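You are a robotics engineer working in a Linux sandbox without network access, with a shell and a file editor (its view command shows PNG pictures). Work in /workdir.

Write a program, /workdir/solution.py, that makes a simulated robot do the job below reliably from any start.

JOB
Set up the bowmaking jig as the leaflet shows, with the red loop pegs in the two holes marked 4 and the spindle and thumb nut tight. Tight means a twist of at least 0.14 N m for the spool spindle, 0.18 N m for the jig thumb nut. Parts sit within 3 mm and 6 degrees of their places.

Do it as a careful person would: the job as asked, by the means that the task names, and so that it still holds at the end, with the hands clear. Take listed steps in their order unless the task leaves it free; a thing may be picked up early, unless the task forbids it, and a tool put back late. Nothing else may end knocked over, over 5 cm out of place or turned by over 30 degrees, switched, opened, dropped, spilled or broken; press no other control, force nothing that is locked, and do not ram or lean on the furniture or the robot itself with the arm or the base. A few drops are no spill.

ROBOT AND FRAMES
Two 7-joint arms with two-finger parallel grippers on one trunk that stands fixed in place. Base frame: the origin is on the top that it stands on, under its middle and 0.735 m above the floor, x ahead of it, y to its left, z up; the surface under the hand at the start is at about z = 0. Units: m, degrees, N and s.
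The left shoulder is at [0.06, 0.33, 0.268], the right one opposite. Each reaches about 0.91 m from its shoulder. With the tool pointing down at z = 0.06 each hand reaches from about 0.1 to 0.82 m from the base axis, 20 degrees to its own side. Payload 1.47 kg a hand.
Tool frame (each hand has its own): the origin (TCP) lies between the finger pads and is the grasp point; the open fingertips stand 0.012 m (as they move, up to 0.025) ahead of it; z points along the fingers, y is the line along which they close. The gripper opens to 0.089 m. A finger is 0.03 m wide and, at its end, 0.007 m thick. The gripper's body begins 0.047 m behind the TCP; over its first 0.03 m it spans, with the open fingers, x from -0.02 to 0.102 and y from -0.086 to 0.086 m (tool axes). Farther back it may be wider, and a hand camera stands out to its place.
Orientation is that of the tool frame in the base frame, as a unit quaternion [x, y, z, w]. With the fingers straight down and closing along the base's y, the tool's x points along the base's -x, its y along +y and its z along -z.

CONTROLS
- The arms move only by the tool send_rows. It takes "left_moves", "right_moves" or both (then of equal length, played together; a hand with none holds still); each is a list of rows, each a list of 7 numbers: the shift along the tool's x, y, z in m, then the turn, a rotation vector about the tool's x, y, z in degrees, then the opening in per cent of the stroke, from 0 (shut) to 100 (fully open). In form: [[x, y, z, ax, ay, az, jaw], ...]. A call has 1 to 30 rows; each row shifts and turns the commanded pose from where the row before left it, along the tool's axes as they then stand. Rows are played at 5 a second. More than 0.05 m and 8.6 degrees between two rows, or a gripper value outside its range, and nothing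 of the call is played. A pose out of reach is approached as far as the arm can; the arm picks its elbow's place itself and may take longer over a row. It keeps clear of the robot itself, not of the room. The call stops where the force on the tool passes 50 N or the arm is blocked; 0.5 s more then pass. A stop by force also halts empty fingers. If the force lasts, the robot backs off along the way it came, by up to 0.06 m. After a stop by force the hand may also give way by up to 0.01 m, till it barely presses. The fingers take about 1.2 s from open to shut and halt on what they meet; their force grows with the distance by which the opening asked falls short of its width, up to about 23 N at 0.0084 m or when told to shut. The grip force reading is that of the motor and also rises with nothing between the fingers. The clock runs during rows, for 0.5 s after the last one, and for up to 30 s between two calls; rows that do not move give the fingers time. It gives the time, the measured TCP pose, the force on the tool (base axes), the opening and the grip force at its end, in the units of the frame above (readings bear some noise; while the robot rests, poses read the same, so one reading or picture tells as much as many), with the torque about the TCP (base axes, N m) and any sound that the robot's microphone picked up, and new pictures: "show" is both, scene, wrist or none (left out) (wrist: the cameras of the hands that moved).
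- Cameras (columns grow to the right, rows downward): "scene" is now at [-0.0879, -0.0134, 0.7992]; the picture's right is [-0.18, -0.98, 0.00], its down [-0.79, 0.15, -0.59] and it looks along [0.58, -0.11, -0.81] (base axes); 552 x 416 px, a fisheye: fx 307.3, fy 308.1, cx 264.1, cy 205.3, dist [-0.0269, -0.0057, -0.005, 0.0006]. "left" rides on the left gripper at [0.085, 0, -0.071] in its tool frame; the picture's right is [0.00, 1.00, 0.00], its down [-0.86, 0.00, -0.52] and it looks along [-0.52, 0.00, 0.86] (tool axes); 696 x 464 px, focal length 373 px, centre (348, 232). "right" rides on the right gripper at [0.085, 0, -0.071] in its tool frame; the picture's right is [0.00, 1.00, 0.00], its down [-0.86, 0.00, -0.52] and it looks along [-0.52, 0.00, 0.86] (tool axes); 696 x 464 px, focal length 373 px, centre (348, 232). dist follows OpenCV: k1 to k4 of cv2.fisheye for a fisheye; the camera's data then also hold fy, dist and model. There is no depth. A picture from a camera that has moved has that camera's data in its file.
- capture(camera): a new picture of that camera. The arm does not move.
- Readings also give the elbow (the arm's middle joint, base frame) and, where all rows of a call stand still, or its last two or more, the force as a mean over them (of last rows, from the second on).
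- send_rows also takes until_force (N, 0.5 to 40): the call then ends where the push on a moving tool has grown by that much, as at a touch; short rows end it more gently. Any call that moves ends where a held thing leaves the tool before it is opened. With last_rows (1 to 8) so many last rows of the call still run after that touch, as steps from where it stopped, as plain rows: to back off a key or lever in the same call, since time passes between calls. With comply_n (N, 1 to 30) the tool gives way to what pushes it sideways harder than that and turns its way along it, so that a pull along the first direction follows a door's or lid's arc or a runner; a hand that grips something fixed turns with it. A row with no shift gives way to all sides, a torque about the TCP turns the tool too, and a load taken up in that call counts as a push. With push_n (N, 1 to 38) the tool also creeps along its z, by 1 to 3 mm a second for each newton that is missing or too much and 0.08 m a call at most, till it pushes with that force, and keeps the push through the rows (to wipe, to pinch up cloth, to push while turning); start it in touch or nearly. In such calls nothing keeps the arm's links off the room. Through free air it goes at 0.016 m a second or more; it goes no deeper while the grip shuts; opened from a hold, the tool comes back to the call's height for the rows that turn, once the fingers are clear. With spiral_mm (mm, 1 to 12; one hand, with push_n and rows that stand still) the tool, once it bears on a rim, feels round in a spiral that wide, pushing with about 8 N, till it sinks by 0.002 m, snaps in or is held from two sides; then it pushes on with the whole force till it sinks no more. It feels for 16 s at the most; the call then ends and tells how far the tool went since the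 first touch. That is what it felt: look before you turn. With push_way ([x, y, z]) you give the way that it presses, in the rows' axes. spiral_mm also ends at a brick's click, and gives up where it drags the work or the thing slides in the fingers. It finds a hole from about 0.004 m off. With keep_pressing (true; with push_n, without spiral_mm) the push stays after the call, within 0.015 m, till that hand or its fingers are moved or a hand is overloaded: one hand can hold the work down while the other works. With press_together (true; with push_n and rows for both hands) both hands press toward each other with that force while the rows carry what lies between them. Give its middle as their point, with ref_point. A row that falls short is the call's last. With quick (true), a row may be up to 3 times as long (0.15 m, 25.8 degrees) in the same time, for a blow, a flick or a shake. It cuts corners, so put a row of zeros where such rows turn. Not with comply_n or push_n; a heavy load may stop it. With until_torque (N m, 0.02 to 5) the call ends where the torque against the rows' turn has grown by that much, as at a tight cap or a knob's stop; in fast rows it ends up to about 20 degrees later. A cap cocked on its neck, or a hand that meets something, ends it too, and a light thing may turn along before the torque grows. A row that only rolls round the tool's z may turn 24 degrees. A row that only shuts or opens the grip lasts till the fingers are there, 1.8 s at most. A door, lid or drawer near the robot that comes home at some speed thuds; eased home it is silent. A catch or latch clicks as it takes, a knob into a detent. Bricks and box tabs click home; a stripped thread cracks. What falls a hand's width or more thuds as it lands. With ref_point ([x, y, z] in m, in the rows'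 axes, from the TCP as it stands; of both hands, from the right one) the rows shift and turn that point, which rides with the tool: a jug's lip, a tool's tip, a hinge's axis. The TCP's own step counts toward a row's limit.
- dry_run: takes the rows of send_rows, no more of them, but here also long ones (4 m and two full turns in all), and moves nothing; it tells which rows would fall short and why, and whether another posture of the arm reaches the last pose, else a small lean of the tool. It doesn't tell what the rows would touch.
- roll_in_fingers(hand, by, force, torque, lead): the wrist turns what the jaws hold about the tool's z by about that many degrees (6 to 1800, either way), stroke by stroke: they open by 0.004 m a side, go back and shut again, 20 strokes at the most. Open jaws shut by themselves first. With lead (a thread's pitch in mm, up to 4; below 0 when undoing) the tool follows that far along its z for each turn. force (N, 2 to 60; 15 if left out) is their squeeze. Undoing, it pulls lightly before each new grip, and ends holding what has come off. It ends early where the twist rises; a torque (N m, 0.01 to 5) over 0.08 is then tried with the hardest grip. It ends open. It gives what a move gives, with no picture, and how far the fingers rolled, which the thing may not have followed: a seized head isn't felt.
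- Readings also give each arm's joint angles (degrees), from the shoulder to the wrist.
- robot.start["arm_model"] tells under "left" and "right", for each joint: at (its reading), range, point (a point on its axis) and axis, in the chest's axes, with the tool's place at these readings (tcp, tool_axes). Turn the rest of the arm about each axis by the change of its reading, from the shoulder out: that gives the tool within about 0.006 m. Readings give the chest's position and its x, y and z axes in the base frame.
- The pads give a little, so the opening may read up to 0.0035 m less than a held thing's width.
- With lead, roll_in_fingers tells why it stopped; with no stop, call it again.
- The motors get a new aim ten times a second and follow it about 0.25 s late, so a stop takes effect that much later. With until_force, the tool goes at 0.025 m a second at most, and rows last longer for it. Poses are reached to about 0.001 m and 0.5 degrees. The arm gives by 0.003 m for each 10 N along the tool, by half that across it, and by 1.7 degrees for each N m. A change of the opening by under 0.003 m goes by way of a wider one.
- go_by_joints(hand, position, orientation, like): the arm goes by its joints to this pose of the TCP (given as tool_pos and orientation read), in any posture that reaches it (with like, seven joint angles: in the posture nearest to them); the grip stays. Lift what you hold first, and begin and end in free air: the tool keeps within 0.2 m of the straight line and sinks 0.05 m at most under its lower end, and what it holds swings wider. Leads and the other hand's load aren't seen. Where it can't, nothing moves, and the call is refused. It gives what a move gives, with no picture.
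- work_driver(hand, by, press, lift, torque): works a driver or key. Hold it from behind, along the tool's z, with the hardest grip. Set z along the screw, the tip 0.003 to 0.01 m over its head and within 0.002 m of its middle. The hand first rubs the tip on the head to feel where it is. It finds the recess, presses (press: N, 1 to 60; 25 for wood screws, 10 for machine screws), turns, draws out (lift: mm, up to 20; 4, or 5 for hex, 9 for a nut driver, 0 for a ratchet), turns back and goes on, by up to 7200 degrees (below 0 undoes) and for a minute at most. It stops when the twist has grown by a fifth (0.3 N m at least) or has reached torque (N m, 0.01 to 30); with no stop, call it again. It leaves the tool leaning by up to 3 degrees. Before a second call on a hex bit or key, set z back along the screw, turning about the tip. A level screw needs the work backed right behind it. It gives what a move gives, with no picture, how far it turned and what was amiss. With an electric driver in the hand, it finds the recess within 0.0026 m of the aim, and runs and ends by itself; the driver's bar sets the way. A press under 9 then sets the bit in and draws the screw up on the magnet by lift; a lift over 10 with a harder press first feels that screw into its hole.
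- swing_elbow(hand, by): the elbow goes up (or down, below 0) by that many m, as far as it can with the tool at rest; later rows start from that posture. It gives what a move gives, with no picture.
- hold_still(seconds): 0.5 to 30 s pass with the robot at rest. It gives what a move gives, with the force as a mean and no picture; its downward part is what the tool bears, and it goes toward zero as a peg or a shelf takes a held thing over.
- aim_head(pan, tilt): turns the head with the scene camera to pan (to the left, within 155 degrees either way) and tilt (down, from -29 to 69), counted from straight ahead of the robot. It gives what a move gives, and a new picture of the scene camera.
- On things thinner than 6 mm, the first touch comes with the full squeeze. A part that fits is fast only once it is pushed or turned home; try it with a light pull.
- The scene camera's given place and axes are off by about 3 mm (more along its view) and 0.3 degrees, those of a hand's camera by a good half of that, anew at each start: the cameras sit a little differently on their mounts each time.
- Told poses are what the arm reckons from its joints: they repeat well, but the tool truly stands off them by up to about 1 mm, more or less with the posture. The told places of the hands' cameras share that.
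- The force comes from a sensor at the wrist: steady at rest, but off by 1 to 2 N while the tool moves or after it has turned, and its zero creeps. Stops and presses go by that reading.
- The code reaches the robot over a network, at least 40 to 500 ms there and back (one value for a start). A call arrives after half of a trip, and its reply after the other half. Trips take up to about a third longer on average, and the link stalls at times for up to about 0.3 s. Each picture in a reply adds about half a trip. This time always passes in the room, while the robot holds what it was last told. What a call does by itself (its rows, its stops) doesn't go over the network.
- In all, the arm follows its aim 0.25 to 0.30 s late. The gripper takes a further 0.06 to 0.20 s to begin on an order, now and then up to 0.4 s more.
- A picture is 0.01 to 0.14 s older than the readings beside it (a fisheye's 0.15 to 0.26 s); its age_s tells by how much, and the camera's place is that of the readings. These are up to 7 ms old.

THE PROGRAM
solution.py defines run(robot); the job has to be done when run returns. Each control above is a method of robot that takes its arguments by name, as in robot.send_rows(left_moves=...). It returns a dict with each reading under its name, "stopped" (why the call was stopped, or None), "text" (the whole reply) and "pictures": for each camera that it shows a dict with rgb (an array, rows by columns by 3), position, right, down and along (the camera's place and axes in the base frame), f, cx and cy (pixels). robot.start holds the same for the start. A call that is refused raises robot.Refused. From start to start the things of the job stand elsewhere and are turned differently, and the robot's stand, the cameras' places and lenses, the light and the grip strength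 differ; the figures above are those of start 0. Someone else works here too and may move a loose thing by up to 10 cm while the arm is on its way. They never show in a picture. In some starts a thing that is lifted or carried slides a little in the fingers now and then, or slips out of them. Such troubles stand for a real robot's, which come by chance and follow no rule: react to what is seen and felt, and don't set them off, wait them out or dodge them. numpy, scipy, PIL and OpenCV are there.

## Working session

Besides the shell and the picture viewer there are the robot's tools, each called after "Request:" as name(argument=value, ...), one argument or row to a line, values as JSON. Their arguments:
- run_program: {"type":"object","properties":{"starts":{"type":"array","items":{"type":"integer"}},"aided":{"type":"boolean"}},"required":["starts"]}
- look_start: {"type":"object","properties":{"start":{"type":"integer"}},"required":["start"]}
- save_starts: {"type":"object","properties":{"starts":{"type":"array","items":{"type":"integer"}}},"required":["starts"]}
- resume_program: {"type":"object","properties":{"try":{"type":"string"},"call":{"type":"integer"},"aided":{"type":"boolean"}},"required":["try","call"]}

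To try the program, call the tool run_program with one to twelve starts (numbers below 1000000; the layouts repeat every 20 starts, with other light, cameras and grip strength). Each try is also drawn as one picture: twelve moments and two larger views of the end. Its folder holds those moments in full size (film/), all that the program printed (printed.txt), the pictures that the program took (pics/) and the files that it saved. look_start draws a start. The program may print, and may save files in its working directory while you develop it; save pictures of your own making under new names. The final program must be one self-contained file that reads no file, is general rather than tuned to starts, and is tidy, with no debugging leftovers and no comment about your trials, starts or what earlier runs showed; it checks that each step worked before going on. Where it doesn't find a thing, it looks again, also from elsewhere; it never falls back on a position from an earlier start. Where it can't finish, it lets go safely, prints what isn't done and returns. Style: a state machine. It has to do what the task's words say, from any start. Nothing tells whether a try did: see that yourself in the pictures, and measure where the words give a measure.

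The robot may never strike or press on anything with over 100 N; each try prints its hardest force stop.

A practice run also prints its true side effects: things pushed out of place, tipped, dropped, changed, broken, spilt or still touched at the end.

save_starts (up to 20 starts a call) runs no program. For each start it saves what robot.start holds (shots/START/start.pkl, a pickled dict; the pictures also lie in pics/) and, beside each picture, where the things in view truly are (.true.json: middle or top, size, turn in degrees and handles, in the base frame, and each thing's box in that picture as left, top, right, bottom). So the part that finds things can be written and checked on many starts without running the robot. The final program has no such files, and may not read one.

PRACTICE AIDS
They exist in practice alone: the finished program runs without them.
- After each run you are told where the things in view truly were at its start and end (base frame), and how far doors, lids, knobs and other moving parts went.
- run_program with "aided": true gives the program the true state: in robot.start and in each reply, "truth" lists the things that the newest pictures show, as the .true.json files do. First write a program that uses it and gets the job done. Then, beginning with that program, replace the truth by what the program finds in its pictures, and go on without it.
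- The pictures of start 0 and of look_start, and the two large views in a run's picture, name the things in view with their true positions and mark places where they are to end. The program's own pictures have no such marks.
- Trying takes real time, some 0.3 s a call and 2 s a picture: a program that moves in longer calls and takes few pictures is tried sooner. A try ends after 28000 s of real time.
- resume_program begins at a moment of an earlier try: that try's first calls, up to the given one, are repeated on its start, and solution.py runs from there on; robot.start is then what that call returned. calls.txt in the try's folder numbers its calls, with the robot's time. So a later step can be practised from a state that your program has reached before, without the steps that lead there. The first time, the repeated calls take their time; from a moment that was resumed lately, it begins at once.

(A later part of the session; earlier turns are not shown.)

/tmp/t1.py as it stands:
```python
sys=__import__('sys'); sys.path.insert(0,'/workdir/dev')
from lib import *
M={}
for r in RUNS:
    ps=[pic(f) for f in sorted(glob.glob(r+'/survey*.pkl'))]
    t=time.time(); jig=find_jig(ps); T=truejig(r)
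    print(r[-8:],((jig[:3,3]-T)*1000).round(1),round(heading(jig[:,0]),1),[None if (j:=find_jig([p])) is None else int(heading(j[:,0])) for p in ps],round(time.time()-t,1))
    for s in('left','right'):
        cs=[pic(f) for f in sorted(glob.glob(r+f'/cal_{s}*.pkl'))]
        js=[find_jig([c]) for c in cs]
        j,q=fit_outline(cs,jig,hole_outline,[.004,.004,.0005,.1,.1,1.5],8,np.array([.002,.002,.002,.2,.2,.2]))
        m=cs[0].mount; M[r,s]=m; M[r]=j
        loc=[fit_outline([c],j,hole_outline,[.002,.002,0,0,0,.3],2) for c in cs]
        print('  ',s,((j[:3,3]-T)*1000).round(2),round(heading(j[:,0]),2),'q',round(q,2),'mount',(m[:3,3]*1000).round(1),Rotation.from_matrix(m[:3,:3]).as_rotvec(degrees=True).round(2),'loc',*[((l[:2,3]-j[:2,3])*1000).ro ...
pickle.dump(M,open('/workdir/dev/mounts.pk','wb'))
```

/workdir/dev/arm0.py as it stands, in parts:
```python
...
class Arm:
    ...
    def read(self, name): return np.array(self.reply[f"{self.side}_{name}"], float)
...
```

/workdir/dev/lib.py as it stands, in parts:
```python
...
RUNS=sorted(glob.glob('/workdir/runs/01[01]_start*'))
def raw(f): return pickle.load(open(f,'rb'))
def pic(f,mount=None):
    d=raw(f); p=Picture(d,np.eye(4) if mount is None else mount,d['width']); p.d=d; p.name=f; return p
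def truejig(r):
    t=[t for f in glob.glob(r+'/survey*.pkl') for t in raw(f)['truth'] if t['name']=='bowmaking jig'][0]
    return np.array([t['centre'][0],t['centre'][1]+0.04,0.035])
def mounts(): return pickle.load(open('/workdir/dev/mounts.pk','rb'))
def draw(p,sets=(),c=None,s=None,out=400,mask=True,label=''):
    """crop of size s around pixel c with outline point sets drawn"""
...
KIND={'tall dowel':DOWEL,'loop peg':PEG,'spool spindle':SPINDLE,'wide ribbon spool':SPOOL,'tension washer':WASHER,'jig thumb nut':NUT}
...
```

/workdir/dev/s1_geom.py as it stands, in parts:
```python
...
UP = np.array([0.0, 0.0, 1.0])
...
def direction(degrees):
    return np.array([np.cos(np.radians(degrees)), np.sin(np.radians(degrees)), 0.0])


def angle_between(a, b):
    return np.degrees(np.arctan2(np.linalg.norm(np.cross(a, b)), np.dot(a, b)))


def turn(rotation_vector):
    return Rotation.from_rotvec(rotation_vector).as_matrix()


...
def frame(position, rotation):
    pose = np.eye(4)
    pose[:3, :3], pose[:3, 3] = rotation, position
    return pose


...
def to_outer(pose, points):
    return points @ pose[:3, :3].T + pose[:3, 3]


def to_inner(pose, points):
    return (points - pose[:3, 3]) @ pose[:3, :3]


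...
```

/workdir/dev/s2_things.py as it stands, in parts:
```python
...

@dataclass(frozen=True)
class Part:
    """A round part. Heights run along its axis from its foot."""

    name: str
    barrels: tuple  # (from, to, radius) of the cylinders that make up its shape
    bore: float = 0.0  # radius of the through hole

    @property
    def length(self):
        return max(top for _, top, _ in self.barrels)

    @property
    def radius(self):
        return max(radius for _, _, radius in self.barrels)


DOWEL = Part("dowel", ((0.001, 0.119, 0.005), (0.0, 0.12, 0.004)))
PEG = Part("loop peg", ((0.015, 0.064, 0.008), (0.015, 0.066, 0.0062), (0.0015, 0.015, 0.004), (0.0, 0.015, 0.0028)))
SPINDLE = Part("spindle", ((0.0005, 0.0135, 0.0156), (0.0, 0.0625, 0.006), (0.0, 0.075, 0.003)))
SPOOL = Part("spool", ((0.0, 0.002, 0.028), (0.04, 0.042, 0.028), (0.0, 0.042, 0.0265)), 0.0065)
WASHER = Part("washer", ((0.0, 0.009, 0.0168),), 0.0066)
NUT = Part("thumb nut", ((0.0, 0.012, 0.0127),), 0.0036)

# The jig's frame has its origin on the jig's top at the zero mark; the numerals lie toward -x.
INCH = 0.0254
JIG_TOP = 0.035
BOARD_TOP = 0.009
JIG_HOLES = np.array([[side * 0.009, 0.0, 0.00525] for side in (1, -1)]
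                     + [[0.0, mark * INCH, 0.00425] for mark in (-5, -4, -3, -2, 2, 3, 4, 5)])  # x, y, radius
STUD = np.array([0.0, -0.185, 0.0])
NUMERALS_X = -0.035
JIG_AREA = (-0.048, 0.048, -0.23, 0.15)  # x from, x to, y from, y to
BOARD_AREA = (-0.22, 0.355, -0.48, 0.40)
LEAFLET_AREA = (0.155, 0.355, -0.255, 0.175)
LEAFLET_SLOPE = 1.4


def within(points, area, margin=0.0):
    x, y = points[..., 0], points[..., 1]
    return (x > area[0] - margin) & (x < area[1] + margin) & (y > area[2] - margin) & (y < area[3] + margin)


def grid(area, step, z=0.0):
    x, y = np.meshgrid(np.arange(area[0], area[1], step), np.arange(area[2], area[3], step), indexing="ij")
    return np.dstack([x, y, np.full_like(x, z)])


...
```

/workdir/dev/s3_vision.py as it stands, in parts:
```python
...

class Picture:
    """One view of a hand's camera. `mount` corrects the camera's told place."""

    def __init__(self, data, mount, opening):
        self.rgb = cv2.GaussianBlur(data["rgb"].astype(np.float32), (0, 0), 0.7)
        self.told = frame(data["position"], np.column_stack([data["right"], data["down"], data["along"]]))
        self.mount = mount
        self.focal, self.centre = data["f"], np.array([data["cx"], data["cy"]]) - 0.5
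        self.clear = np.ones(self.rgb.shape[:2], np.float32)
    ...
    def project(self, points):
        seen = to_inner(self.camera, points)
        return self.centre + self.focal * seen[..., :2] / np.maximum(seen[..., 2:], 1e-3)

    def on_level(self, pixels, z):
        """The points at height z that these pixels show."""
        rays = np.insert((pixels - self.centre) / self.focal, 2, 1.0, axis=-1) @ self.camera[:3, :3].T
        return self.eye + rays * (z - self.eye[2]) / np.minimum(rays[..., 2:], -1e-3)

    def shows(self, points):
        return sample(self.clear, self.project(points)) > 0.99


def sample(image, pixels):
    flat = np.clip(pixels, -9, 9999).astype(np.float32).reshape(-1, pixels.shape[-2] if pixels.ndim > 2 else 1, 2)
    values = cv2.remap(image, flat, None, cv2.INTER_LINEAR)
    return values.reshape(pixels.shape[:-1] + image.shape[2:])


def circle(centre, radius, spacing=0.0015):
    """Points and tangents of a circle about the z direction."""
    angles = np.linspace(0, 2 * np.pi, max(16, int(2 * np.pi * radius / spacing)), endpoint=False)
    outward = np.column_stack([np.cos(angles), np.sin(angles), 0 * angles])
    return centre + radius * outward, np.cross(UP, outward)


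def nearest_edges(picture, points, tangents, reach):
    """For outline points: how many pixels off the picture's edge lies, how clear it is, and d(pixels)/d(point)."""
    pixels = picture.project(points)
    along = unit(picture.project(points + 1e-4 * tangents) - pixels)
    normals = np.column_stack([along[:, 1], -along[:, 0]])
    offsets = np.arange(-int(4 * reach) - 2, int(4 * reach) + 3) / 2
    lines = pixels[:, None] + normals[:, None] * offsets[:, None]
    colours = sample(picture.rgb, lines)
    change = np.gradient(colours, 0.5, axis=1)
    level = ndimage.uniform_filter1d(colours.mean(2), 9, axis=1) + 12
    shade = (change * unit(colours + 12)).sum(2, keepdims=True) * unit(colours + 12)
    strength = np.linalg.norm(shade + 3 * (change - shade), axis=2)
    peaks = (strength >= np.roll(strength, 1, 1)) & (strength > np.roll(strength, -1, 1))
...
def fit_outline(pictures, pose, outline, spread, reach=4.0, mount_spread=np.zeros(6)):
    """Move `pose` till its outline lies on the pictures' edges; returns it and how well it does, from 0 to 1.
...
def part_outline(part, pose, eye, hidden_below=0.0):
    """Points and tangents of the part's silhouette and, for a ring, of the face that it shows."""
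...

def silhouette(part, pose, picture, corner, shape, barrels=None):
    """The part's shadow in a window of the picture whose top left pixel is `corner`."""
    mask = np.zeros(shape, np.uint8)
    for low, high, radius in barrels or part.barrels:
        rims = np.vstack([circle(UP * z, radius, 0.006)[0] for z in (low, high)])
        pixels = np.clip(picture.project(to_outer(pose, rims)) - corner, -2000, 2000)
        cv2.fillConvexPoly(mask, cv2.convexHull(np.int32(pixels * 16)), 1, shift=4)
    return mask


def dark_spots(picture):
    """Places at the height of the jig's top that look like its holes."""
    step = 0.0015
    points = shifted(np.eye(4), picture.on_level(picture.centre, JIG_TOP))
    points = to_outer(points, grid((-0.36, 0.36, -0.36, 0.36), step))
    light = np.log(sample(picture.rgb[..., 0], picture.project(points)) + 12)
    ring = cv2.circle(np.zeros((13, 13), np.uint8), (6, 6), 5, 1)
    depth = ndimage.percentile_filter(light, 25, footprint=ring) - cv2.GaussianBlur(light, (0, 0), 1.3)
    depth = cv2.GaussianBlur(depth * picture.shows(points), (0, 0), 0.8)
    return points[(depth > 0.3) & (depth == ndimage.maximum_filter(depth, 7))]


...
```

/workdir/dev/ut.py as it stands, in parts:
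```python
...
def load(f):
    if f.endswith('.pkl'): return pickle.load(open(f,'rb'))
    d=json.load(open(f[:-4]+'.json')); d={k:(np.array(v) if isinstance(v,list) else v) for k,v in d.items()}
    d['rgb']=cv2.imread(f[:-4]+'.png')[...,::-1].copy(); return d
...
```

```bash
cd /workdir; python3 - <<'E'
s=open('dev/s2_things.py').read()
a=s.index('@dataclass'); b=s.index("# The jig's frame")
s=s[:a]+'''@dataclass(frozen=True)
class Part:
    """A round part. Heights run along its axis from its foot."""

    name: str
    barrels: tuple  # (from, to, radius) of the cylinders that make up its shape
    coloured: int  # so many of the first barrels have the colour below
    colour: tuple  # ranges of warmth, tint and lightness, measured against the board's wood
    bore: float = 0.0  # radius of the through hole
    sunk: float = 0.0  # how deep it stands in its holder
    lying: float = 90.0  # how far it tilts when it lies on its side

    @property
    def length(self):
        return max(top for _, top, _ in self.barrels)

    @property
    def radius(self):
        return max(radius for _, _, radius in self.barrels)

    def middle(self, pose):
        return to_outer(pose, UP * self.length / 2)

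    def placed(self, middle, rotation):
        return frame(middle - rotation[:, 2] * self.length / 2, rotation)

    def lowest(self, pose):
        rise, sideways = pose[2, 2], np.hypot(pose[0, 2], pose[1, 2])
        return pose[2, 3] + min(z * rise - radius * sideways for *ends, radius in self.barrels for z in ends)


DOWEL = Part("dowel", ((0.001, 0.119, 0.005), (0.0, 0.12, 0.004)), 1,
             ((0.02, 0.45), (0.025, 0.2), (-9, -0.45)), sunk=0.018)
PEG = Part("loop peg", ((0.015, 0.064, 0.008), (0.015, 0.066, 0.0062), (0.0015, 0.015, 0.004), (0, 0.015, 0.0028)), 2,
           ((0.1, 9), (0.35, 9), (-9, 9)), sunk=0.016)
SPINDLE = Part("spindle", ((0.0005, 0.0135, 0.0156), (0.0, 0.0625, 0.006), (0.0, 0.075, 0.003)), 2,
               ((-0.5, 0.06), (-0.06, 0.11), (-9, -0.25)), lying=101.5)
SPOOL = Part("spool", ((0.0, 0.002, 0.028), (0.04, 0.042, 0.028), (0.0, 0.042, 0.0265)), 3,
             ((-0.35, 0.2), (-9, -0.29), (-9, 9)), bore=0.0065)
WASHER = Part("washer", ((0.0, 0.009, 0.0168),), 1, ((-0.5, -0.09), (-0.08, 0.06), (-0.45, 9)), bore=0.0066)
NUT = Part("thumb nut", ((0.0, 0.012, 0.0127),), 1, ((0.28, 9), (-0.6, -0.12), (-9, 9)), bore=0.0036)

'''+s[b:]
s=s.replace("BOARD_TOP = 0.009\n","BOARD_TOP = 0.009\nHOLDER_TOP = 0.03\n")
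open('dev/s2_things.py','w').write(s)

s=open('dev/s3_vision.py').read()
a=s.index('def silhouette'); b=s.index('def dark_spots')
s=s[:a]+'''def silhouette(part, pose, picture):
    """The top left pixel of a window round the part, and in it the masks of its colour and of its surroundings."""
    barrels = [(max(low, buried(part, pose)), high, radius) for low, high, radius in part.barrels[:part.coloured]]
    rims = [np.vstack([circle(UP * z, radius, 0.006)[0] for z in ends]) for *ends, radius in barrels]
    rims = [np.clip(picture.project(to_outer(pose, rim)), -300, 1000) for rim in rims]
    corner = np.int32(np.vstack(rims).min(0)) - 8
    mask = np.zeros(np.int32(np.vstack(rims).max(0) - corner + 9)[::-1], np.uint8)
    for rim in rims:
        cv2.fillConvexPoly(mask, cv2.convexHull(np.int32((rim - corner) * 16)), 1, shift=4)
    distance = cv2.distanceTransform(1 - mask, cv2.DIST_L2, 3)
    return corner, np.float32(cv2.erode(mask, np.ones((3, 3)))), np.float32((distance > 1.5) & (distance < 7))


def buried(part, pose):
    """How much of the foot end of an upright dowel or peg is hidden in its hole."""
    return HOLDER_TOP + 0.002 - pose[2, 3] if part.sunk and pose[2, 2] > 0.95 else 0.0


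def window(image, corner, shape):
    shift = np.float32([[1, 0, -corner[0]], [0, 1, -corner[1]]])
    return cv2.warpAffine(image, shift, tuple(map(int, shape[::-1])), flags=cv2.INTER_NEAREST)


def colour_match(part, pose, pictures):
    """How much more the part's colour shows inside its silhouette than round it, over the pictures that show it."""
    scores = []
    for picture in pictures:
        corner, inside, around = silhouette(part, pose, picture)
        clear, like = (window(image, corner, inside.shape) for image in (picture.clear, picture.likeness(part)))
        if (inside * clear).sum() > 0.6 * inside.sum() + 5:
            scores.append(np.average(like, weights=inside * clear) - np.average(like, weights=around * clear + 1e-9))
    return float(np.mean(scores)) if scores else 0.0


def resting_attitudes(part):
    """The rotations in which the part may rest, each with the height of its middle on the board."""
    upright = HOLDER_TOP - part.sunk if part.sunk else BOARD_TOP
    yield np.eye(3), upright + part.length / 2
    for yaw in np.arange(0, 360 if part in (PEG, SPINDLE) else 180, 30 if part.bore else 10):
        rotation = turn(UP * np.radians(yaw)) @ turn([0, np.radians(part.lying), 0])
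        yield rotation, BOARD_TOP - part.lowest(part.placed(np.zeros(3), rotation))


def best_shift(part, pose, picture, reach):
    """Slide the part at its height to where its silhouette best fits its colour; returns the fit and the pose."""
    corner, inside, around = silhouette(part, pose, picture)
    scene = window(picture.likeness(part), corner - reach, np.add(inside.shape, 2 * reach))
    fits = cv2.matchTemplate(scene, inside / (inside.sum() + 1) - around / (around.sum() + 1), cv2.TM_CCORR)
    _, fit, _, shift = cv2.minMaxLoc(fits)
    middle = part.middle(pose)
    return fit, part.placed(picture.on_level(picture.project(middle) + shift - reach, middle[2]), pose[:3, :3])


def guesses(part, picture, plausible):
    """Rough poses of the part at the patches of its colour in one picture."""
    scale = picture.focal / np.linalg.norm(picture.on_level(picture.centre, BOARD_TOP) - picture.eye)
    like, size = picture.likeness(part), part.radius * scale
    patches = cv2.GaussianBlur(like, (0, 0), size / 2) - 0.8 * cv2.blur(like, (int(6 * size),) * 2)
    reach = int(max(size, part.length * scale / 2))
    peaks = np.argwhere((patches > 0.12) & (patches == ndimage.maximum_filter(patches, reach)))
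    peaks = [peak[::-1] for peak in sorted(peaks, key=lambda peak: -patches[tuple(peak)])]
    for pixel in [pixel for pixel in peaks if plausible(picture.on_level(pixel, HOLDER_TOP))][:8]:
        poses = [part.placed(picture.on_level(pixel, z), rotation) for rotation, z in resting_attitudes(part)]
        upright, *lying = [best_shift(part, pose, picture, reach) for pose in poses]
        for _, pose in (upright, max(lying, key=lambda fitted: fitted[0])):
            fit, pose = best_shift(part, pose, picture, 10)
            if fit > 0.2:
                yield pose


def refine(part, pose, pictures, spread, reach=4.0):
    """Fit the part's outline about its middle; returns its pose and how well edges and colour agree with it."""
    to_foot = frame(-UP * part.length / 2, np.eye(3))
    hidden = buried(part, pose)
    middle, edges = fit_outline(pictures, pose @ np.linalg.inv(to_foot),
                                lambda middle, eye: part_outline(part, middle @ to_foot, eye, hidden), spread, reach)
    return middle @ to_foot, edges * max(0.0, colour_match(part, middle @ to_foot, pictures)) ** 0.5


def find_parts(part, pictures, plausible):
    """All places where the pictures show such a part, as (quality, pose), the best first."""
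    rough = []
    for picture in pictures:
        for pose in guesses(part, picture, plausible):
            middle = part.middle(pose)
            poses = [part.placed(picture.on_level(picture.project(middle), middle[2] + lift), pose[:3, :3])
                     for lift in (0.0, -0.004, -0.009, 0.006, 0.013, 0.026)]
            rough.append(max(((colour_match(part, pose, pictures), pose) for pose in poses), key=lambda r: r[0]))
    found = []
    for match, pose in sorted(rough, key=lambda r: -r[0])[:8]:
        if match > 0.2:
            pose, quality = refine(part, pose, pictures, [0.003, 0.003, 0.003, 8, 8, 0], 5.0)
            found.append((quality, pose))
    distinct = []
    for quality, pose in sorted(found, key=lambda f: -f[0]):
        if all(np.linalg.norm(part.middle(pose) - part.middle(other)) > 0.015 for _, other in distinct):
            distinct.append((quality, pose))
    return distinct


'''+s[b:]
s=s.replace('''    def shows(self, points):
        return sample(self.clear, self.project(points)) > 0.99
''','''    def shows(self, points):
        return sample(self.clear, self.project(points)) > 0.99

    def balance(self, jig):
        """Measure the colours against the board's wood, and mask out the leaflet with its drawn parts."""
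        x0, x1, y0, y1 = LEAFLET_AREA
        sheet = [[x, y, BOARD_TOP - JIG_TOP + LEAFLET_SLOPE * (x - x0)] for x in (x0 + 0.004, x1) for y in (y0, y1)]
        sheet = to_outer(jig, grid((x0 + 0.004, x1, y0, y1), 0.005))
        logs = np.log(self.rgb + 6)
        board = grid(BOARD_AREA, 0.01, BOARD_TOP - JIG_TOP)
        board = to_outer(jig, board[~within(board, LEAFLET_AREA, 0.01) & ~within(board, JIG_AREA, 0.01)])
        wood = sample(logs, self.project(board[self.shows(board)])) if self.shows(board).sum() > 30 else WOOD
        tones = (logs @ TONES.T) - np.median(np.atleast_2d(wood) @ TONES.T, axis=0)
        self.tones, self.likenesses = tones.astype(np.float32), {}
        pixels = np.dstack(np.meshgrid(*map(np.arange, self.clear.shape[::-1])))
        eye = to_inner(jig, self.eye)
        ground = to_inner(jig, self.on_level(pixels, BOARD_TOP))
        above = lambda p: p[..., 2] - (BOARD_TOP - JIG_TOP) - LEAFLET_SLOPE * (p[..., 0] - x0)
        share = above(eye) / np.maximum(above(eye) - above(ground), 1e-6)
        self.leaflet = (share < 1) & within(eye + share[..., None] * (ground - eye), LEAFLET_AREA)

    def likeness(self, part):
        """For each pixel, how well it has the part's colour, from 0 to 1."""
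        if part not in self.likenesses:
            low, high = np.float32(part.colour).T
            margins = np.minimum(self.tones - low, high - self.tones) / np.float32([0.1, 0.05, 0.4])
            self.likenesses[part] = np.clip(0.5 + margins, 0, 1).prod(2) * self.clear * ~self.leaflet
        return self.likenesses[part]
''')
s=s.replace('''        sheet = [[x, y, BOARD_TOP - JIG_TOP + LEAFLET_SLOPE * (x - x0)] for x in (x0 + 0.004, x1) for y in (y0, y1)]
        sheet = to_outer(jig, grid((x0 + 0.004, x1, y0, y1), 0.005))
''','')
s=s.replace('''class Picture:''','''TONES = np.array([[0.55, 0.28, -0.83], [0.83, -1.38, 0.55], [1 / 3, 1 / 3, 1 / 3]])  # warmth, tint, lightness
WOOD = np.log([155.0, 130.0, 98.0])


class Picture:''')
open('dev/s3_vision.py','w').write(s)
E
cat > /tmp/t4.py <<'E'
sys=__import__('sys'); sys.path.insert(0,'/workdir/dev')
from lib import *
M=mounts()
for r in RUNS:
    ps=[pic(f,M[r,raw(f)['side']]) for f in sorted(glob.glob(r+'/survey*.pkl'))]; jig=M[r]
    for p in ps: p.balance(jig)
    T={(t['name'],tuple(t['centre'])):t for p in ps for t in p.d['truth']}
    def plausible(x): return x[0]>0.04 and within(to_inner(jig,x),BOARD_AREA,0.15) and np.hypot(x[0]-0.06,abs(x[1])-0.33)>0.08
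    t0=time.time()
    for n,P in KIND.items():
        out=[]
        for q,pose in find_parts(P,ps,plausible)[:4]:
            ts=[t for t in T.values() if t['name']==n]; t=min(ts,key=lambda t:np.linalg.norm(t['centre']-P.middle(pose)))
            e=np.linalg.norm(t['centre']-P.middle(pose))*1000
            out.append(f"{q:.2f} e{e:.0f} t{angle_between(pose[:,2][:3],UP):.0f}/{t['tilt']}"+('' if e<10 else f' at {P.middle(pose).round(2)}'))
        print(r[-7:],f'{P.name:9}',' | '.join(out))
    print(time.time()-t0)
E
python3 /tmp/t4.py
```

```text
start10 dowel     0.41 e9 t1/0 | 0.40 e4 t0/0 | 0.26 e192 t90/0 at [0.27 0.21 0.01]
start10 loop peg  0.60 e5 t6/0 | 0.57 e7 t1/0 | 0.26 e774 t90/0 at [ 0.63 -0.51  0.02]
start10 spindle   0.36 e6 t1/0 | 0.32 e46 t99/0 at [0.5  0.03 0.01] | 0.30 e45 t102/0 at [ 0.5  -0.02  0.01] | 0.14 e106 t101/0 at [ 0.44 -0.08  0.05]
start10 spool     0.38 e14 t4/0 at [ 0.48 -0.09  0.04] | 0.37 e5 t5/0
start10 washer    0.62 e1 t4/0 | 0.24 e29 t91/0 at [ 0.33 -0.33  0.04] | 0.14 e357 t91/0 at [ 0.62 -0.52  0.02] | 0.07 e357 t1/0 at [ 0.62 -0.16  0.  ]
start10 thumb nut 0.36 e2 t5/0
11.742348909378052
start11 dowel     0.54 e1 t0/0 | 0.52 e2 t1/0 | 0.27 e191 t89/0 at [0.27 0.22 0.01] | 0.13 e50 t91/0 at [0.44 0.34 0.03]
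start11 loop peg  0.77 e3 t0/0 | 0.74 e3 t2/0 | 0.35 e777 t93/0 at [ 0.63 -0.51  0.01]
start11 spindle   0.59 e2 t1/0 | 0.22 e37 t107/0 at [ 0.34 -0.3   0.02] | 0.14 e43 t106/0 at [ 0.36 -0.33  0.01] | 0.10 e612 t101/0 at [0.59 0.26 0.02]
start11 spool     0.67 e2 t5/0
start11 washer    0.68 e2 t2/0 | 0.25 e31 t92/0 at [ 0.32 -0.33  0.04] | 0.23 e361 t83/0 at [ 0.62 -0.52  0.02] | 0.08 e370 t91/0 at [ 0.63 -0.15  0.02]
start11 thumb nut 0.35 e3 t8/42
13.58881664276123
start16 dowel     0.42 e2 t1/0 | 0.31 e5 t1/0 | 0.27 e191 t90/0 at [0.27 0.27 0.01] | 0.13 e55 t90/0 at [0.44 0.39 0.02]
start16 loop peg  0.70 e1 t1/0 | 0.69 e4 t6/0 | 0.32 e764 t90/0 at [ 0.62 -0.45  0.03]
start16 spindle   0.66 e2 t1/0 | 0.47 e29 t4/0 at [ 0.5  -0.11  0.07] | 0.28 e22 t107/0 at [ 0.5  -0.09  0.03] | 0.21 e46 t104/0 at [ 0.49 -0.13  0.01]
start16 spool     0.61 e3 t3/0 | 0.12 e31 t90/0 at [ 0.19 -0.11  0.04]
start16 washer    0.57 e1 t1/0 | 0.37 e946 t91/0 at [ 0.63 -0.51  0.03] | 0.09 e601 t91/0 at [ 0.61 -0.12  0.05]
start16 thumb nut 0.62 e1 t2/0
14.614184141159058
start25 dowel     0.53 e2 t0/0 | 0.47 e9 t2/0 | 0.29 e191 t90/0 at [0.27 0.22 0.01] | 0.15 e49 t88/0 at [0.44 0.34 0.03]
start25 loop peg  0.77 e4 t2/0 | 0.77 e5 t7/0 | 0.32 e778 t92/0 at [ 0.63 -0.51  0.01]
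start25 spindle   0.61 e3 t1/0 | 0.22 e37 t103/0 at [ 0.34 -0.3   0.02] | 0.18 e38 t107/0 at [ 0.37 -0.32  0.02] | 0.10 e263 t102/0 at [ 0.59 -0.17  0.03]
start25 spool     0.57 e3 t10/14 | 0.18 e42 t87/14 at [ 0.16 -0.1   0.05] | 0.10 e33 t89/14 at [ 0.18 -0.14  0.03]
start25 washer    0.68 e3 t5/0 | 0.11 e233 t88/0 at [ 0.61 -0.17  0.05] | 0.07 e249 t0/0 at [ 0.62 -0.16  0.  ]
start25 thumb nut 0.57 e3 t2/0
9.993158102035522
_start4 dowel     0.59 e8 t1/0 | 0.48 e9 t3/0 | 0.28 e195 t90/0 at [0.27 0.11 0.01]
_start4 loop peg  0.71 e1 t0/0 | 0.68 e1 t1/0
_start4 spindle   0.71 e1 t1/0 | 0.46 e40 t96/0 at [ 0.17 -0.25  0.02] | 0.18 e44 t102/0 at [ 0.2  -0.28  0.01] | 0.18 e571 t3/0 at [0.62 0.13 0.04]
_start4 spool     0.65 e2 t3/0
_start4 washer    0.64 e2 t22/24 | 0.12 e16 t91/24 at [ 0.16 -0.18  0.02]
_start4 thumb nut 0.69 e1 t2/0
10.872224569320679
start42 dowel     0.61 e10 t0/0 | 0.54 e4 t1/0 | 0.23 e192 t98/0 at [0.32 0.06 0.02] | 0.15 e88 t84/0 at [0.46 0.1  0.01]
start42 loop peg  0.76 e1 t2/0 | 0.73 e3 t1/0
start42 spindle   0.71 e2 t1/0 | 0.44 e43 t101/0 at [ 0.23 -0.22  0.01] | 0.17 e488 t4/0 at [0.62 0.11 0.04] | 0.16 e477 t103/0 at [0.5  0.19 0.01]
start42 spool     0.68 e1 t2/0
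start42 washer    0.66 e3 t1/0 | 0.27 e41 t94/0 at [ 0.54 -0.12  0.05] | 0.13 e283 t94/0 at [0.47 0.17 0.02] | 0.11 e291 t3/0 at [0.48 0.17 0.01]
start42 thumb nut 0.69 e3 t0/0
12.945303440093994
_start6 dowel     0.54 e3 t1/0 | 0.51 e9 t3/0 | 0.26 e192 t90/0 at [0.27 0.16 0.01] | 0.25 e210 t4/0 at [0.49 0.51 0.06]
_start6 loop peg  0.66 e3 t1/0 | 0.64 e2 t2/0 | 0.28 e773 t89/0 at [ 0.63 -0.56  0.02]
_start6 spindle   0.55 e1 t101/101 | 0.38 e41 t2/101 at [ 0.11 -0.18  0.04] | 0.13 e492 t101/101 at [ 0.58 -0.22  0.01] | 0.12 e654 t102/101 at [0.61 0.21 0.01]
_start6 spool     0.63 e3 t3/0
_start6 washer    0.60 e3 t3/0 | 0.44 e567 t81/0 at [ 0.62 -0.21  0.02] | 0.24 e22 t89/0 at [0.28 0.23 0.03] | 0.18 e871 t92/0 at [ 0.62 -0.57  0.02]
_start6 thumb nut 0.43 e9 t13/0
9.945151090621948
start68 dowel     0.44 e10 t2/0 at [0.48 0.36 0.06] | 0.41 e4 t0/0 | 0.23 e196 t89/0 at [0.32 0.21 0.01] | 0.19 e68 t89/0 at [0.47 0.36 0.01]
start68 loop peg  0.76 e2 t1/0 | 0.76 e2 t2/0 | 0.19 e18 t91/0 at [0.3  0.23 0.03]
start68 spindle   0.71 e2 t1/0 | 0.31 e37 t103/0 at [0.56 0.03 0.02] | 0.14 e42 t107/0 at [0.54 0.07 0.01] | 0.13 e302 t99/0 at [0.51 0.35 0.01]
start68 spool     0.62 e3 t1/0 | 0.18 e21 t87/0 at [ 0.52 -0.34  0.05]
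start68 washer    0.46 e3 t14/25 | 0.21 e339 t90/25 at [0.54 0.06 0.02] | 0.14 e459 t89/25 at [ 0.62 -0.17  0.02]
start68 thumb nut 0.59 e2 t2/0
15.959358215332031
```

```bash
cd /workdir; cat > /tmp/t5.py <<'E'
sys=__import__('sys'); sys.path.insert(0,'/workdir/dev')
from lib import *
M=mounts(); ims=[]
N={'dowel0':'tall dowel','peg0':'loop peg','spindle':'spool spindle','spool':'wide ribbon spool','washer':'tension washer','nut':'jig thumb nut'}
for n,tn in N.items():
  for r in RUNS:
    jig=M[r]; P=KIND[tn]
    for pair in (('a','b'),('lie0','lie1')):
        fs=[f'{r}/{n}_{k}.pkl' for k in pair]
        if not all(map(os.path.exists,fs)): continue
        ps=[pic(f,M[r,raw(f)['side']]) for f in fs]
        for p in ps: p.balance(jig)
        ts=[t for p in ps for t in p.d['truth'] if t['name']==tn]
        if not ts: continue
        t=min(ts,key=lambda t:np.linalg.norm((t['centre']-ps[1].d['tool'][:3,3])[:2])); c=np.array(t['centre'])
        t0=time.time()
        F=find_parts(P,ps,lambda x:np.linalg.norm((x-c)[:2])<0.12)
        F=[f for f in F if np.linalg.norm(P.middle(f[1])-c)<0.05]
        if not F: print(r[-7:],n,pair[0],'NONE'); continue
        q,pose=F[0]; pose2,q2=refine(P,pose,ps,[.003,.003,.003,10,10,0],3)
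        e=(P.middle(pose2)-c)*1000
        print(r[-7:],n,pair[0],f'q{q:.2f} {q2:.2f}',e.round(1),f"t{angle_between(pose[:3,2],UP):.0f} {angle_between(pose2[:3,2],UP):.1f}/{t['tilt']}",[round(f[0],2) for f in F[1:3]],round(time.time()-t0,1))
        if np.linalg.norm(e)>2.6 or abs(angle_between(pose2[:3,2],UP)-t['tilt'])>4 or q2<0.4:
            for p in ps: ims.append(draw(p,[part_outline(P,pose2,p.eye,buried(P,pose2))[0]],p.project(c),1.3*max(P.length,2*P.radius)*p.focal/np.linalg.norm(c-p.eye),200,label=f'{r[-7:]} {n} {pair[0]}'))
sheet(ims,8)
E
python3 /tmp/t5.py
```

```text
start10 dowel0 a q0.40 0.39 [ 0.5 -0.4 -2.2] t0 0.5/0 [] 1.1
start10 dowel0 lie0 q0.47 0.46 [ 0.5  1.  -2.7] t90 89.9/90 [] 0.7
start11 dowel0 a q0.56 0.56 [ 0.5  0.3 -1.4] t0 0.2/0 [] 1.1
start11 dowel0 lie0 q0.57 0.57 [ 0.1  0.6 -1.6] t90 90.1/90 [] 0.7
start16 dowel0 a q0.55 0.54 [-1.   0.2 -1.3] t0 0.2/0 [] 1.4
start16 dowel0 lie0 q0.46 0.46 [-0.2  1.2 -1.4] t91 90.4/90 [] 0.5
start25 dowel0 a q0.56 0.56 [ 0.  -0.1 -1.1] t0 0.1/0 [] 1.2
start25 dowel0 lie0 q0.61 0.61 [ 0.8  0.2 -1.8] t90 90.4/90 [] 1.5
_start4 dowel0 a q0.52 0.52 [ 0.7  0.1 -1.8] t0 0.2/0 [] 2.2
_start4 dowel0 lie0 q0.54 0.54 [ 0.7  0.  -1.5] t90 90.1/90 [] 1.4
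start42 dowel0 a q0.56 0.56 [ 0.7  1.  -1.6] t0 0.2/0 [] 1.1
start42 dowel0 lie0 q0.44 0.44 [0.1 1.  1.4] t88 87.6/90 [0.29] 0.7
_start6 dowel0 a q0.51 0.50 [-0.  -0.6 -1.6] t0 0.3/0 [] 2.0
_start6 dowel0 lie0 q0.20 0.20 [ 1.6  2.1 -0.2] t92 92.0/90 [] 1.2
start68 dowel0 a q0.55 0.55 [ 1.2 -0.9 -1.7] t0 0.2/0 [] 1.8
start68 dowel0 lie0 q0.40 0.39 [ 2.2 -1.3 -5.4] t86 85.4/90 [0.24] 1.4
start10 peg0 a q0.59 0.59 [-0.   0.1 -2.2] t0 0.1/0 [] 2.2
start10 peg0 lie0 q0.50 0.50 [ 0.6 -0.1 -0.9] t94 94.3/90 [0.21] 1.5
start11 peg0 a q0.75 0.75 [ 0.1  0.2 -1.1] t0 0.1/0 [] 2.2
start11 peg0 lie0 q0.65 0.64 [ 0.2 -0.  -1.8] t90 89.9/90 [0.16] 1.6
start16 peg0 a q0.67 0.67 [-0.3  0.5 -0.4] t0 0.1/0 [] 1.8
start16 peg0 lie0 q0.59 0.59 [-1.3 -0.2 -1.7] t92 91.4/90 [0.17] 0.8
start25 peg0 a q0.74 0.75 [ 0.1  0.1 -0.7] t0 0.3/0 [] 1.5
start25 peg0 lie0 q0.61 0.60 [ 0.3  0.5 -2.3] t92 91.8/90 [0.15] 0.7
_start4 peg0 a q0.69 0.69 [ 0.7 -0.3 -1. ] t0 0.1/0 [] 1.7
_start4 peg0 lie0 q0.55 0.54 [ 1.7  0.1 -0.5] t92 91.8/90 [0.1, 0.1] 1.1
start42 peg0 a q0.75 0.75 [ 0.6  0.8 -1.1] t0 0.3/0 [] 1.3
start42 peg0 lie0 q0.58 0.59 [-0.4  1.4 -1.9] t92 90.9/90 [0.45, 0.16] 0.8
_start6 peg0 a q0.67 0.67 [-0.3 -0.6 -1.3] t0 0.1/0 [] 1.1
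_start6 peg0 lie0 q0.61 0.61 [ 0.1  0.3 -2.6] t92 91.4/90 [0.13] 0.7
start68 peg0 a q0.75 0.75 [ 1.1 -0.9 -1.4] t0 0.3/0 [] 2.1
start68 peg0 lie0 q0.60 0.60 [ 1.2 -0.3 -2.1] t92 91.7/90 [0.16] 1.4
start10 spindle a q0.30 0.30 [ 0.8  0.9 -0.7] t1 0.9/0 [0.1, 0.1] 1.8
start11 spindle a q0.46 0.46 [ 0.5  1.1 -1.3] t0 0.1/0 [0.17, 0.14] 3.6
start11 spindle lie0 q0.27 0.42 [ 0.9  0.9 -1.1] t103 99.4/102 [0.12, 0.12] 2.5
start16 spindle a q0.51 0.51 [-1.4  0.1 -1.7] t0 0.4/0 [0.2, 0.13] 2.0
start16 spindle lie0 q0.18 0.19 [-0.9  3.3  9.5] t96 94.4/102 [0.16, 0.12] 0.7
start25 spindle a q0.39 0.40 [ 1.5  0.6 -1.3] t0 0.1/0 [0.12, 0.12] 1.6
start25 spindle lie0 q0.50 0.50 [1.8 1.9 0. ] t103 102.7/102 [0.2, 0.16] 1.8
start42 spindle a q0.31 0.31 [ 0.4  0.5 -0.7] t0 0.2/0 [0.15] 1.9
start68 spindle a q0.12 0.12 [-8.7 -2.3  4.9] t1 1.3/0 [0.11, 0.08] 2.2
start68 spindle lie0 q0.20 0.20 [ 2.1  4.3 10.9] t102 102.4/102 [0.08] 2.0
start10 spool a q0.52 0.52 [ 1.   0.6 -1.1] t1 0.7/0 [] 1.1
start11 spool a q0.63 0.63 [ 0.4  1.1 -1.1] t0 0.2/0 [] 1.3
start16 spool a q0.63 0.63 [-1.1 -0.  -1.5] t0 0.2/0 [] 1.2
start16 spool lie0 q0.63 0.63 [-0.9  0.1 -1.8] t1 0.7/0 [0.16] 1.0
start25 spool a q0.41 0.53 [-0.   0.7  0.3] t11 13.9/14 [0.15] 1.3
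_start4 spool a q0.60 0.60 [ 1.   0.2 -1.1] t0 0.5/0 [] 1.3
start42 spool a q0.61 0.61 [ 0.5  0.8 -1.3] t1 0.5/0 [] 0.9
_start6 spool a q0.62 0.61 [-0.7  1.8 -0.8] t0 0.3/0 [] 0.7
_start6 spool lie0 q0.60 0.59 [-1.1  2.2 -0.7] t1 0.7/0 [0.15] 0.6
start68 spool a q0.53 0.53 [ 0.4 -0.3 -0.3] t1 0.5/0 [] 0.7
start68 spool lie0 q0.58 0.58 [ 0.7 -0.6 -0.6] t1 0.7/0 [] 0.7
start10 washer a q0.51 0.51 [ 1.2 -0.2 -2.4] t1 0.8/0 [0.12] 0.6
start10 washer lie0 q0.55 0.55 [ 0.3 -0.4 -2.1] t3 3.1/0 [] 0.4
start11 washer a q0.59 0.59 [ 0.4  0.7 -2.6] t1 1.4/0 [0.13, 0.1] 0.4
start16 washer a q0.48 0.49 [-0.4  0.4 -1.5] t1 0.9/0 [0.12, 0.09] 0.4
start25 washer a q0.59 0.59 [ 1.5  0.6 -1.7] t1 1.2/0 [0.13, 0.11] 0.6
start42 washer a q0.61 0.61 [ 0.5  0.2 -2.5] t2 1.6/0 [0.16, 0.14] 0.4
_start6 washer a q0.57 0.57 [-1.7  1.2 -1.4] t1 1.3/0 [0.19] 0.8
start68 washer a q0.58 0.58 [ 1.  -0.8 -0.5] t23 24.4/25 [0.13, 0.13] 0.6
start10 nut a q0.49 0.48 [ 1.3  0.8 -0.6] t2 2.3/0 [] 0.6
start11 nut a q0.31 0.31 [-0.2  1.  -2.1] t5 5.7/42 [] 0.6
start16 nut a q0.62 0.63 [-0.6 -0.6 -2.1] t2 1.7/0 [] 0.6
start25 nut a q0.60 0.60 [ 1.5  0.9 -1.3] t1 1.3/0 [] 0.6
start42 nut a q0.56 0.56 [ 0.9  0.5 -1.2] t3 3.7/0 [] 0.5
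_start6 nut a q0.58 0.57 [-1.   1.5 -1.3] t2 1.8/0 [] 0.8
start68 nut a q0.55 0.55 [ 0.5 -0.6 -1.3] t2 1.6/0 [] 0.7
start68 nut lie0 q0.53 0.54 [ 0.3 -0.4 -3.9] t15 18.8/31 [] 0.4
```

View /tmp/m.png

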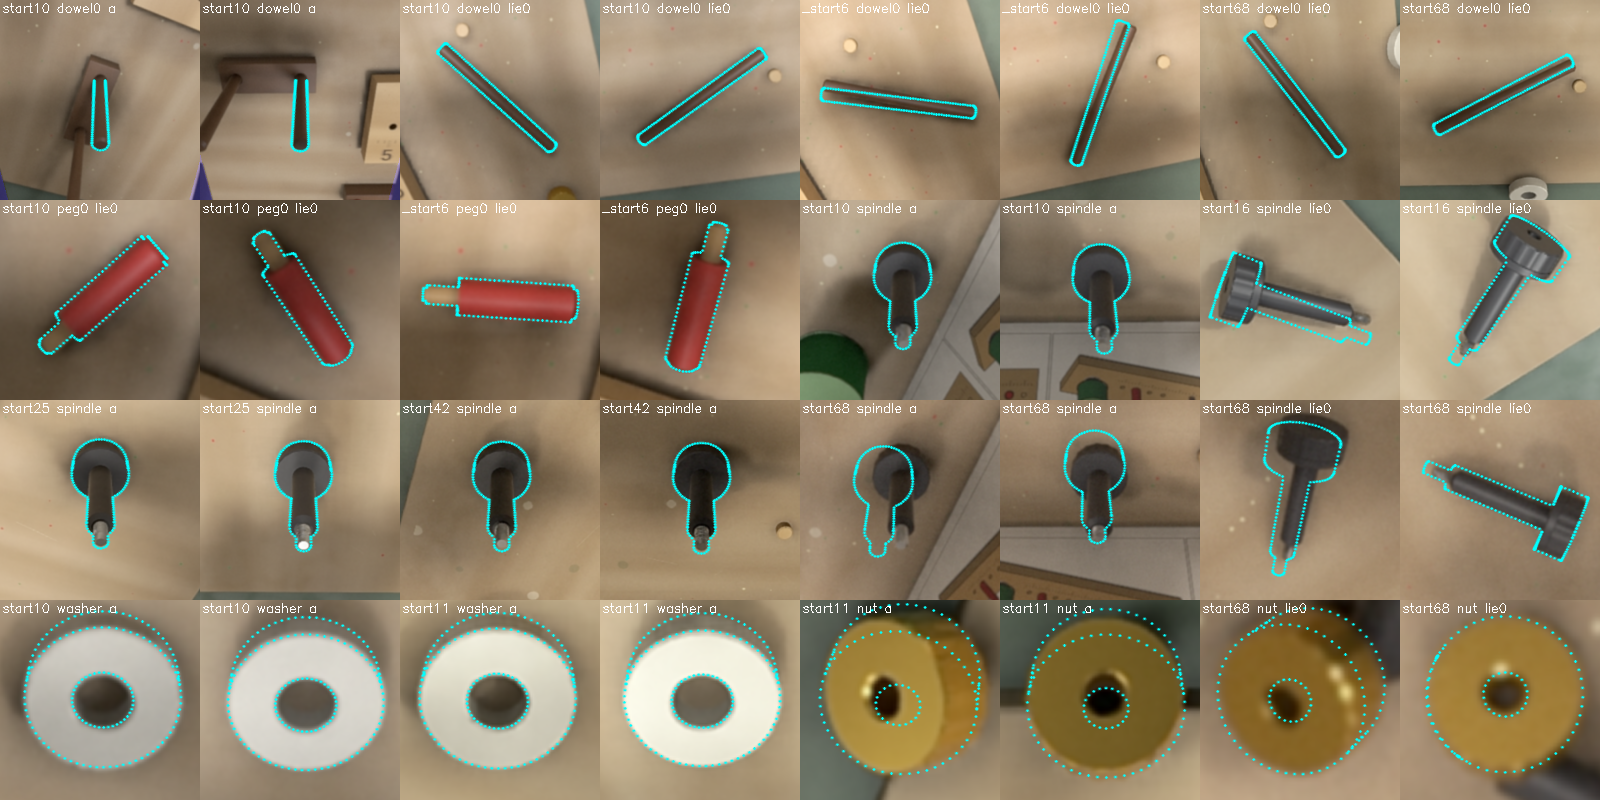

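```bash
cd /workdir; python3 - <<'E'
import pickle,numpy as np,cv2
for r,n,k in (('6','dowel0','dowel'),('68','dowel0','dowel'),('16','spindle','spindle'),('68','spindle','spindle')):
    print(r,n,[[ (t['centre'],t['yaw']) for t in pickle.load(open(f'runs/011_start{r}/{n}_{s}.pkl','rb'))['truth'] if t['name'].endswith(k) and t['tilt']>40] for s in('fell','lie0','lie1')])
D=pickle.load(open('/tmp/D.pk','rb')); rng=np.random.default_rng(0)
cols={'board':(200,160,100),'mat':(0,120,120),'jig':(255,255,255),'dowel':(200,60,20),'spindle':(120,120,255),'washer':(255,0,255)}
ims=[]
for W,ra in(((0.55,-0.83),(-0.5,0.5)),((0.83,0.55),(-0.25,0.25))):
    im=np.zeros((600,700,3),np.uint8)
    for g in range(11): im[:,min(699,g*70)]=50
    for g in range(6): im[g*100]=50
    for i in range(4000):
      for k,c in cols.items():
        v=D[k][rng.integers(len(D[k]))]; x=int((v[0]*W[0]+v[1]*W[1]-ra[0])/(ra[1]-ra[0])*700); y=int((1-v[2])/3*600)
        if 0<=x<700 and 0<=y<600: im[y:y+2,x:x+2]=c
    ims.append(im)
cv2.imwrite('/tmp/m.png',np.hstack(ims)[...,::-1])
E
```

```text
6 dowel0 [[([0.233, -0.018, 0.014], -125.0)], [([0.233, -0.018, 0.014], -125.0)], [([0.233, -0.018, 0.014], -125.0)]]
68 dowel0 [[([0.292, 0.04, 0.014], -155.0)], [([0.292, 0.04, 0.014], -155.0)], [([0.292, 0.04, 0.014], -155.0)]]
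16 spindle [[([0.36, -0.303, 0.02], 87.0)], [([0.36, -0.303, 0.02], 87.0)], [([0.36, -0.303, 0.02], 87.0)]]
68 spindle [[([0.431, -0.261, 0.02], 35.0)], [([0.431, -0.261, 0.02], 35.0)], [([0.431, -0.261, 0.02], 35.0)]]
```

View /tmp/m.png

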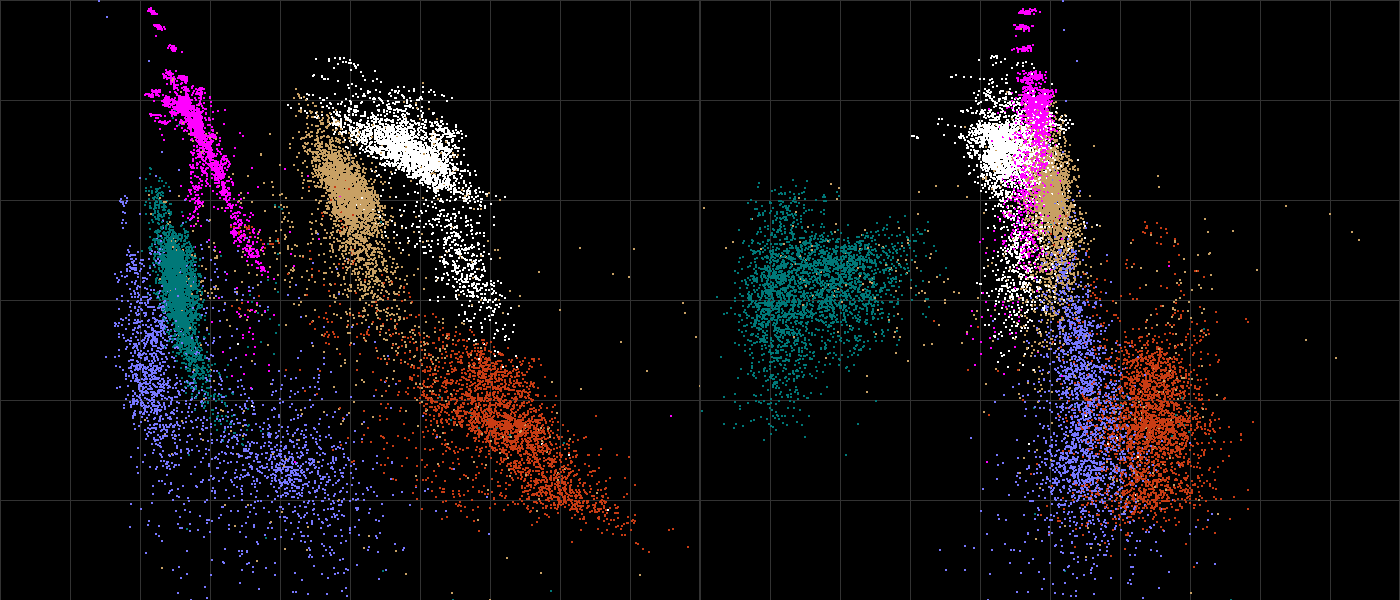

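```bash
cd /workdir; python3 - <<'E'
s=open('dev/s2_things.py').read()
s=s.replace("JIG_TOP = 0.035","JIG_TOP = 0.036")
s=s.replace("((0.02, 0.45), (0.025, 0.2), (-9, -0.45))","((-0.17, 0.35), (0.03, 0.2), (-9, -0.4))")
s=s.replace("((0.015, 0.064, 0.008), (0.015, 0.066, 0.0062), (0.0015, 0.015, 0.004), (0, 0.015, 0.0028))","((0.016, 0.064, 0.008), (0.016, 0.066, 0.0062), (0.0015, 0.016, 0.004), (0, 0.016, 0.0028))")
s=s.replace("((0.1, 9), (0.35, 9), (-9, 9))","((0.0, 9), (0.35, 9), (-9, 9))")
s=s.replace("((-0.5, 0.06), (-0.06, 0.11), (-9, -0.25))","((-0.6, -0.11), (-0.06, 0.11), (-9, -0.2))")
s=s.replace("((-0.35, 0.2), (-9, -0.29), (-9, 9))","((-0.5, 0.15), (-9, -0.29), (-9, 9))")
s=s.replace("((-0.5, -0.09), (-0.08, 0.06), (-0.45, 9))","((-0.5, -0.095), (-0.08, 0.06), (-0.5, 9))")
s=s.replace("((0.28, 9), (-0.6, -0.12), (-9, 9))","((0.24, 9), (-0.6, -0.11), (-9, 9))")
s=s.replace("(0.0, 0.0625, 0.006)","(0.0, 0.063, 0.006)")
open('dev/s2_things.py','w').write(s)
s=open('dev/s3_vision.py').read()
s=s.replace("[[0.55, 0.28, -0.83], [0.83, -1.38, 0.55], [1 / 3, 1 / 3, 1 / 3]]","[[0.59, 0.31, -0.79], [0.83, -1.38, 0.55], [0.33, 0.34, 0.33]]")
a=s.index('def refine'); b=s.index('def dark_spots')
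s=s[:a]+'''def refine(part, pose, pictures, spread, reach=0.003):
    """Fit the part's outline about its middle; returns its pose and how well edges and colour agree with it."""
    to_foot, hidden = frame(-UP * part.length / 2, np.eye(3)), buried(part, pose)
    scale = max(picture.focal / np.linalg.norm(picture.eye - part.middle(pose)) for picture in pictures)
    middle, edges = fit_outline(pictures, pose @ np.linalg.inv(to_foot),
                                lambda middle, eye: part_outline(part, middle @ to_foot, eye, hidden),
                                spread, max(3.0, reach * scale))
    return middle @ to_foot, edges * max(0.0, colour_match(part, middle @ to_foot, pictures)) ** 0.5


def agree_on_height(part, pose, picture, pictures):
    """Move a guess along its line of sight to where the other pictures show the part too."""
    middle = part.middle(pose)
    lifts = np.arange(-0.012, 0.036, 0.003) if sum(p.shows(middle) for p in pictures) > 1 else [0.0]
    poses = [part.placed(picture.on_level(picture.project(middle), middle[2] + z), pose[:3, :3]) for z in lifts]
    matches = [colour_match(part, pose, pictures) - 2 * abs(z) for pose, z in zip(poses, lifts)]
    return max(matches), poses[np.argmax(matches)]


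def find_parts(part, pictures, plausible):
    """All places where the pictures show such a part, as (quality, pose), the best first."""
    rough = [agree_on_height(part, pose, picture, pictures)
             for picture in pictures for pose in guesses(part, picture, plausible)]
    rough = [pose for match, pose in sorted(rough, key=lambda r: -r[0])[:8] if match > 0.15]
    if part.bore and rough:
        rough += [part.placed(part.middle(rough[0]), turn(0.6 * direction(yaw))) for yaw in range(0, 360, 60)]
    fits = [refine(part, pose, pictures, [0.004, 0.004, 0.004, 10, 10, 0]) for pose in rough]
    found = []
    for pose, quality in sorted(fits, key=lambda fit: -fit[1]):
        apart = all(np.linalg.norm(part.middle(pose) - part.middle(other)) > 0.015 for _, other in found)
        if apart and plausible(part.middle(pose)):
            found.append((quality, pose))
    return found


'''+s[b:]
open('dev/s3_vision.py','w').write(s)
s=open('dev/lib.py').read().replace("+0.04,0.035]","+0.04,0.036]"); open('dev/lib.py','w').write(s)
E
python3 /tmp/t1.py | cut -c1-100 | grep -v ^_ | grep -v ^1_ | head -4; sed -i 's/^        print(r\[-7:\],n,pair\[0\],f.q{q/        if np.linalg.norm(e)>2.4 or q2<0.45 or abs(angle_between(pose2[:3,2],UP)-t["tilt"])>2: print(r[-7:],n,pair[0],f'"'"'q{q/' /tmp/t5.py; python3 /tmp/t5.py
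```

```text
   left [ 0.38  0.48 -0.2 ] 0.39 q 0.52 mount [ 0.2 -0.8 -4.2] [ 0.01 -0.03 -0.02] loc [0.03 0.19] [
   right [ 0.1   0.41 -0.16] 0.05 q 0.64 mount [-0.6  0.9 -2.4] [-0.08 -0.05 -0.02] loc [ 0.07 -0.  
   left [-0.23  0.27  0.07] -0.29 q 0.82 mount [-0.9 -1.9  0.2] [-0.05  0.01  0.02] loc [ 0.04 -0.01
   right [-0.02  1.12  0.03] -0.03 q 0.81 mount [ 0.9 -0.4  0.2] [-0.08  0.03 -0.01] loc [-0.1  -0.0Traceback (most recent call last):
  File "/tmp/t5.py", line 20, in <module>
    q,pose=F[0]; pose2,q2=refine(P,pose,ps,[.003,.003,.003,10,10,0],3)
                          ~~~~~~^^^^^^^^^^^^^^^^^^^^^^^^^^^^^^^^^^^^^^
  File "<string>", line 428, in refine
  File "<string>", line 292, in fit_outline
  File "<string>", line 256, in nearest_edges
  File "<string>", line 238, in sample
cv2.error: OpenCV(4.12.0) /io/opencv/modules/imgproc/src/imgwarp.cpp:1713: error: (-215:Assertion failed) dst.cols < SHRT_MAX && dst.rows < SHRT_MAX && src.cols < SHRT_MAX && src.rows < SHRT_MAX in function 'remap'
```

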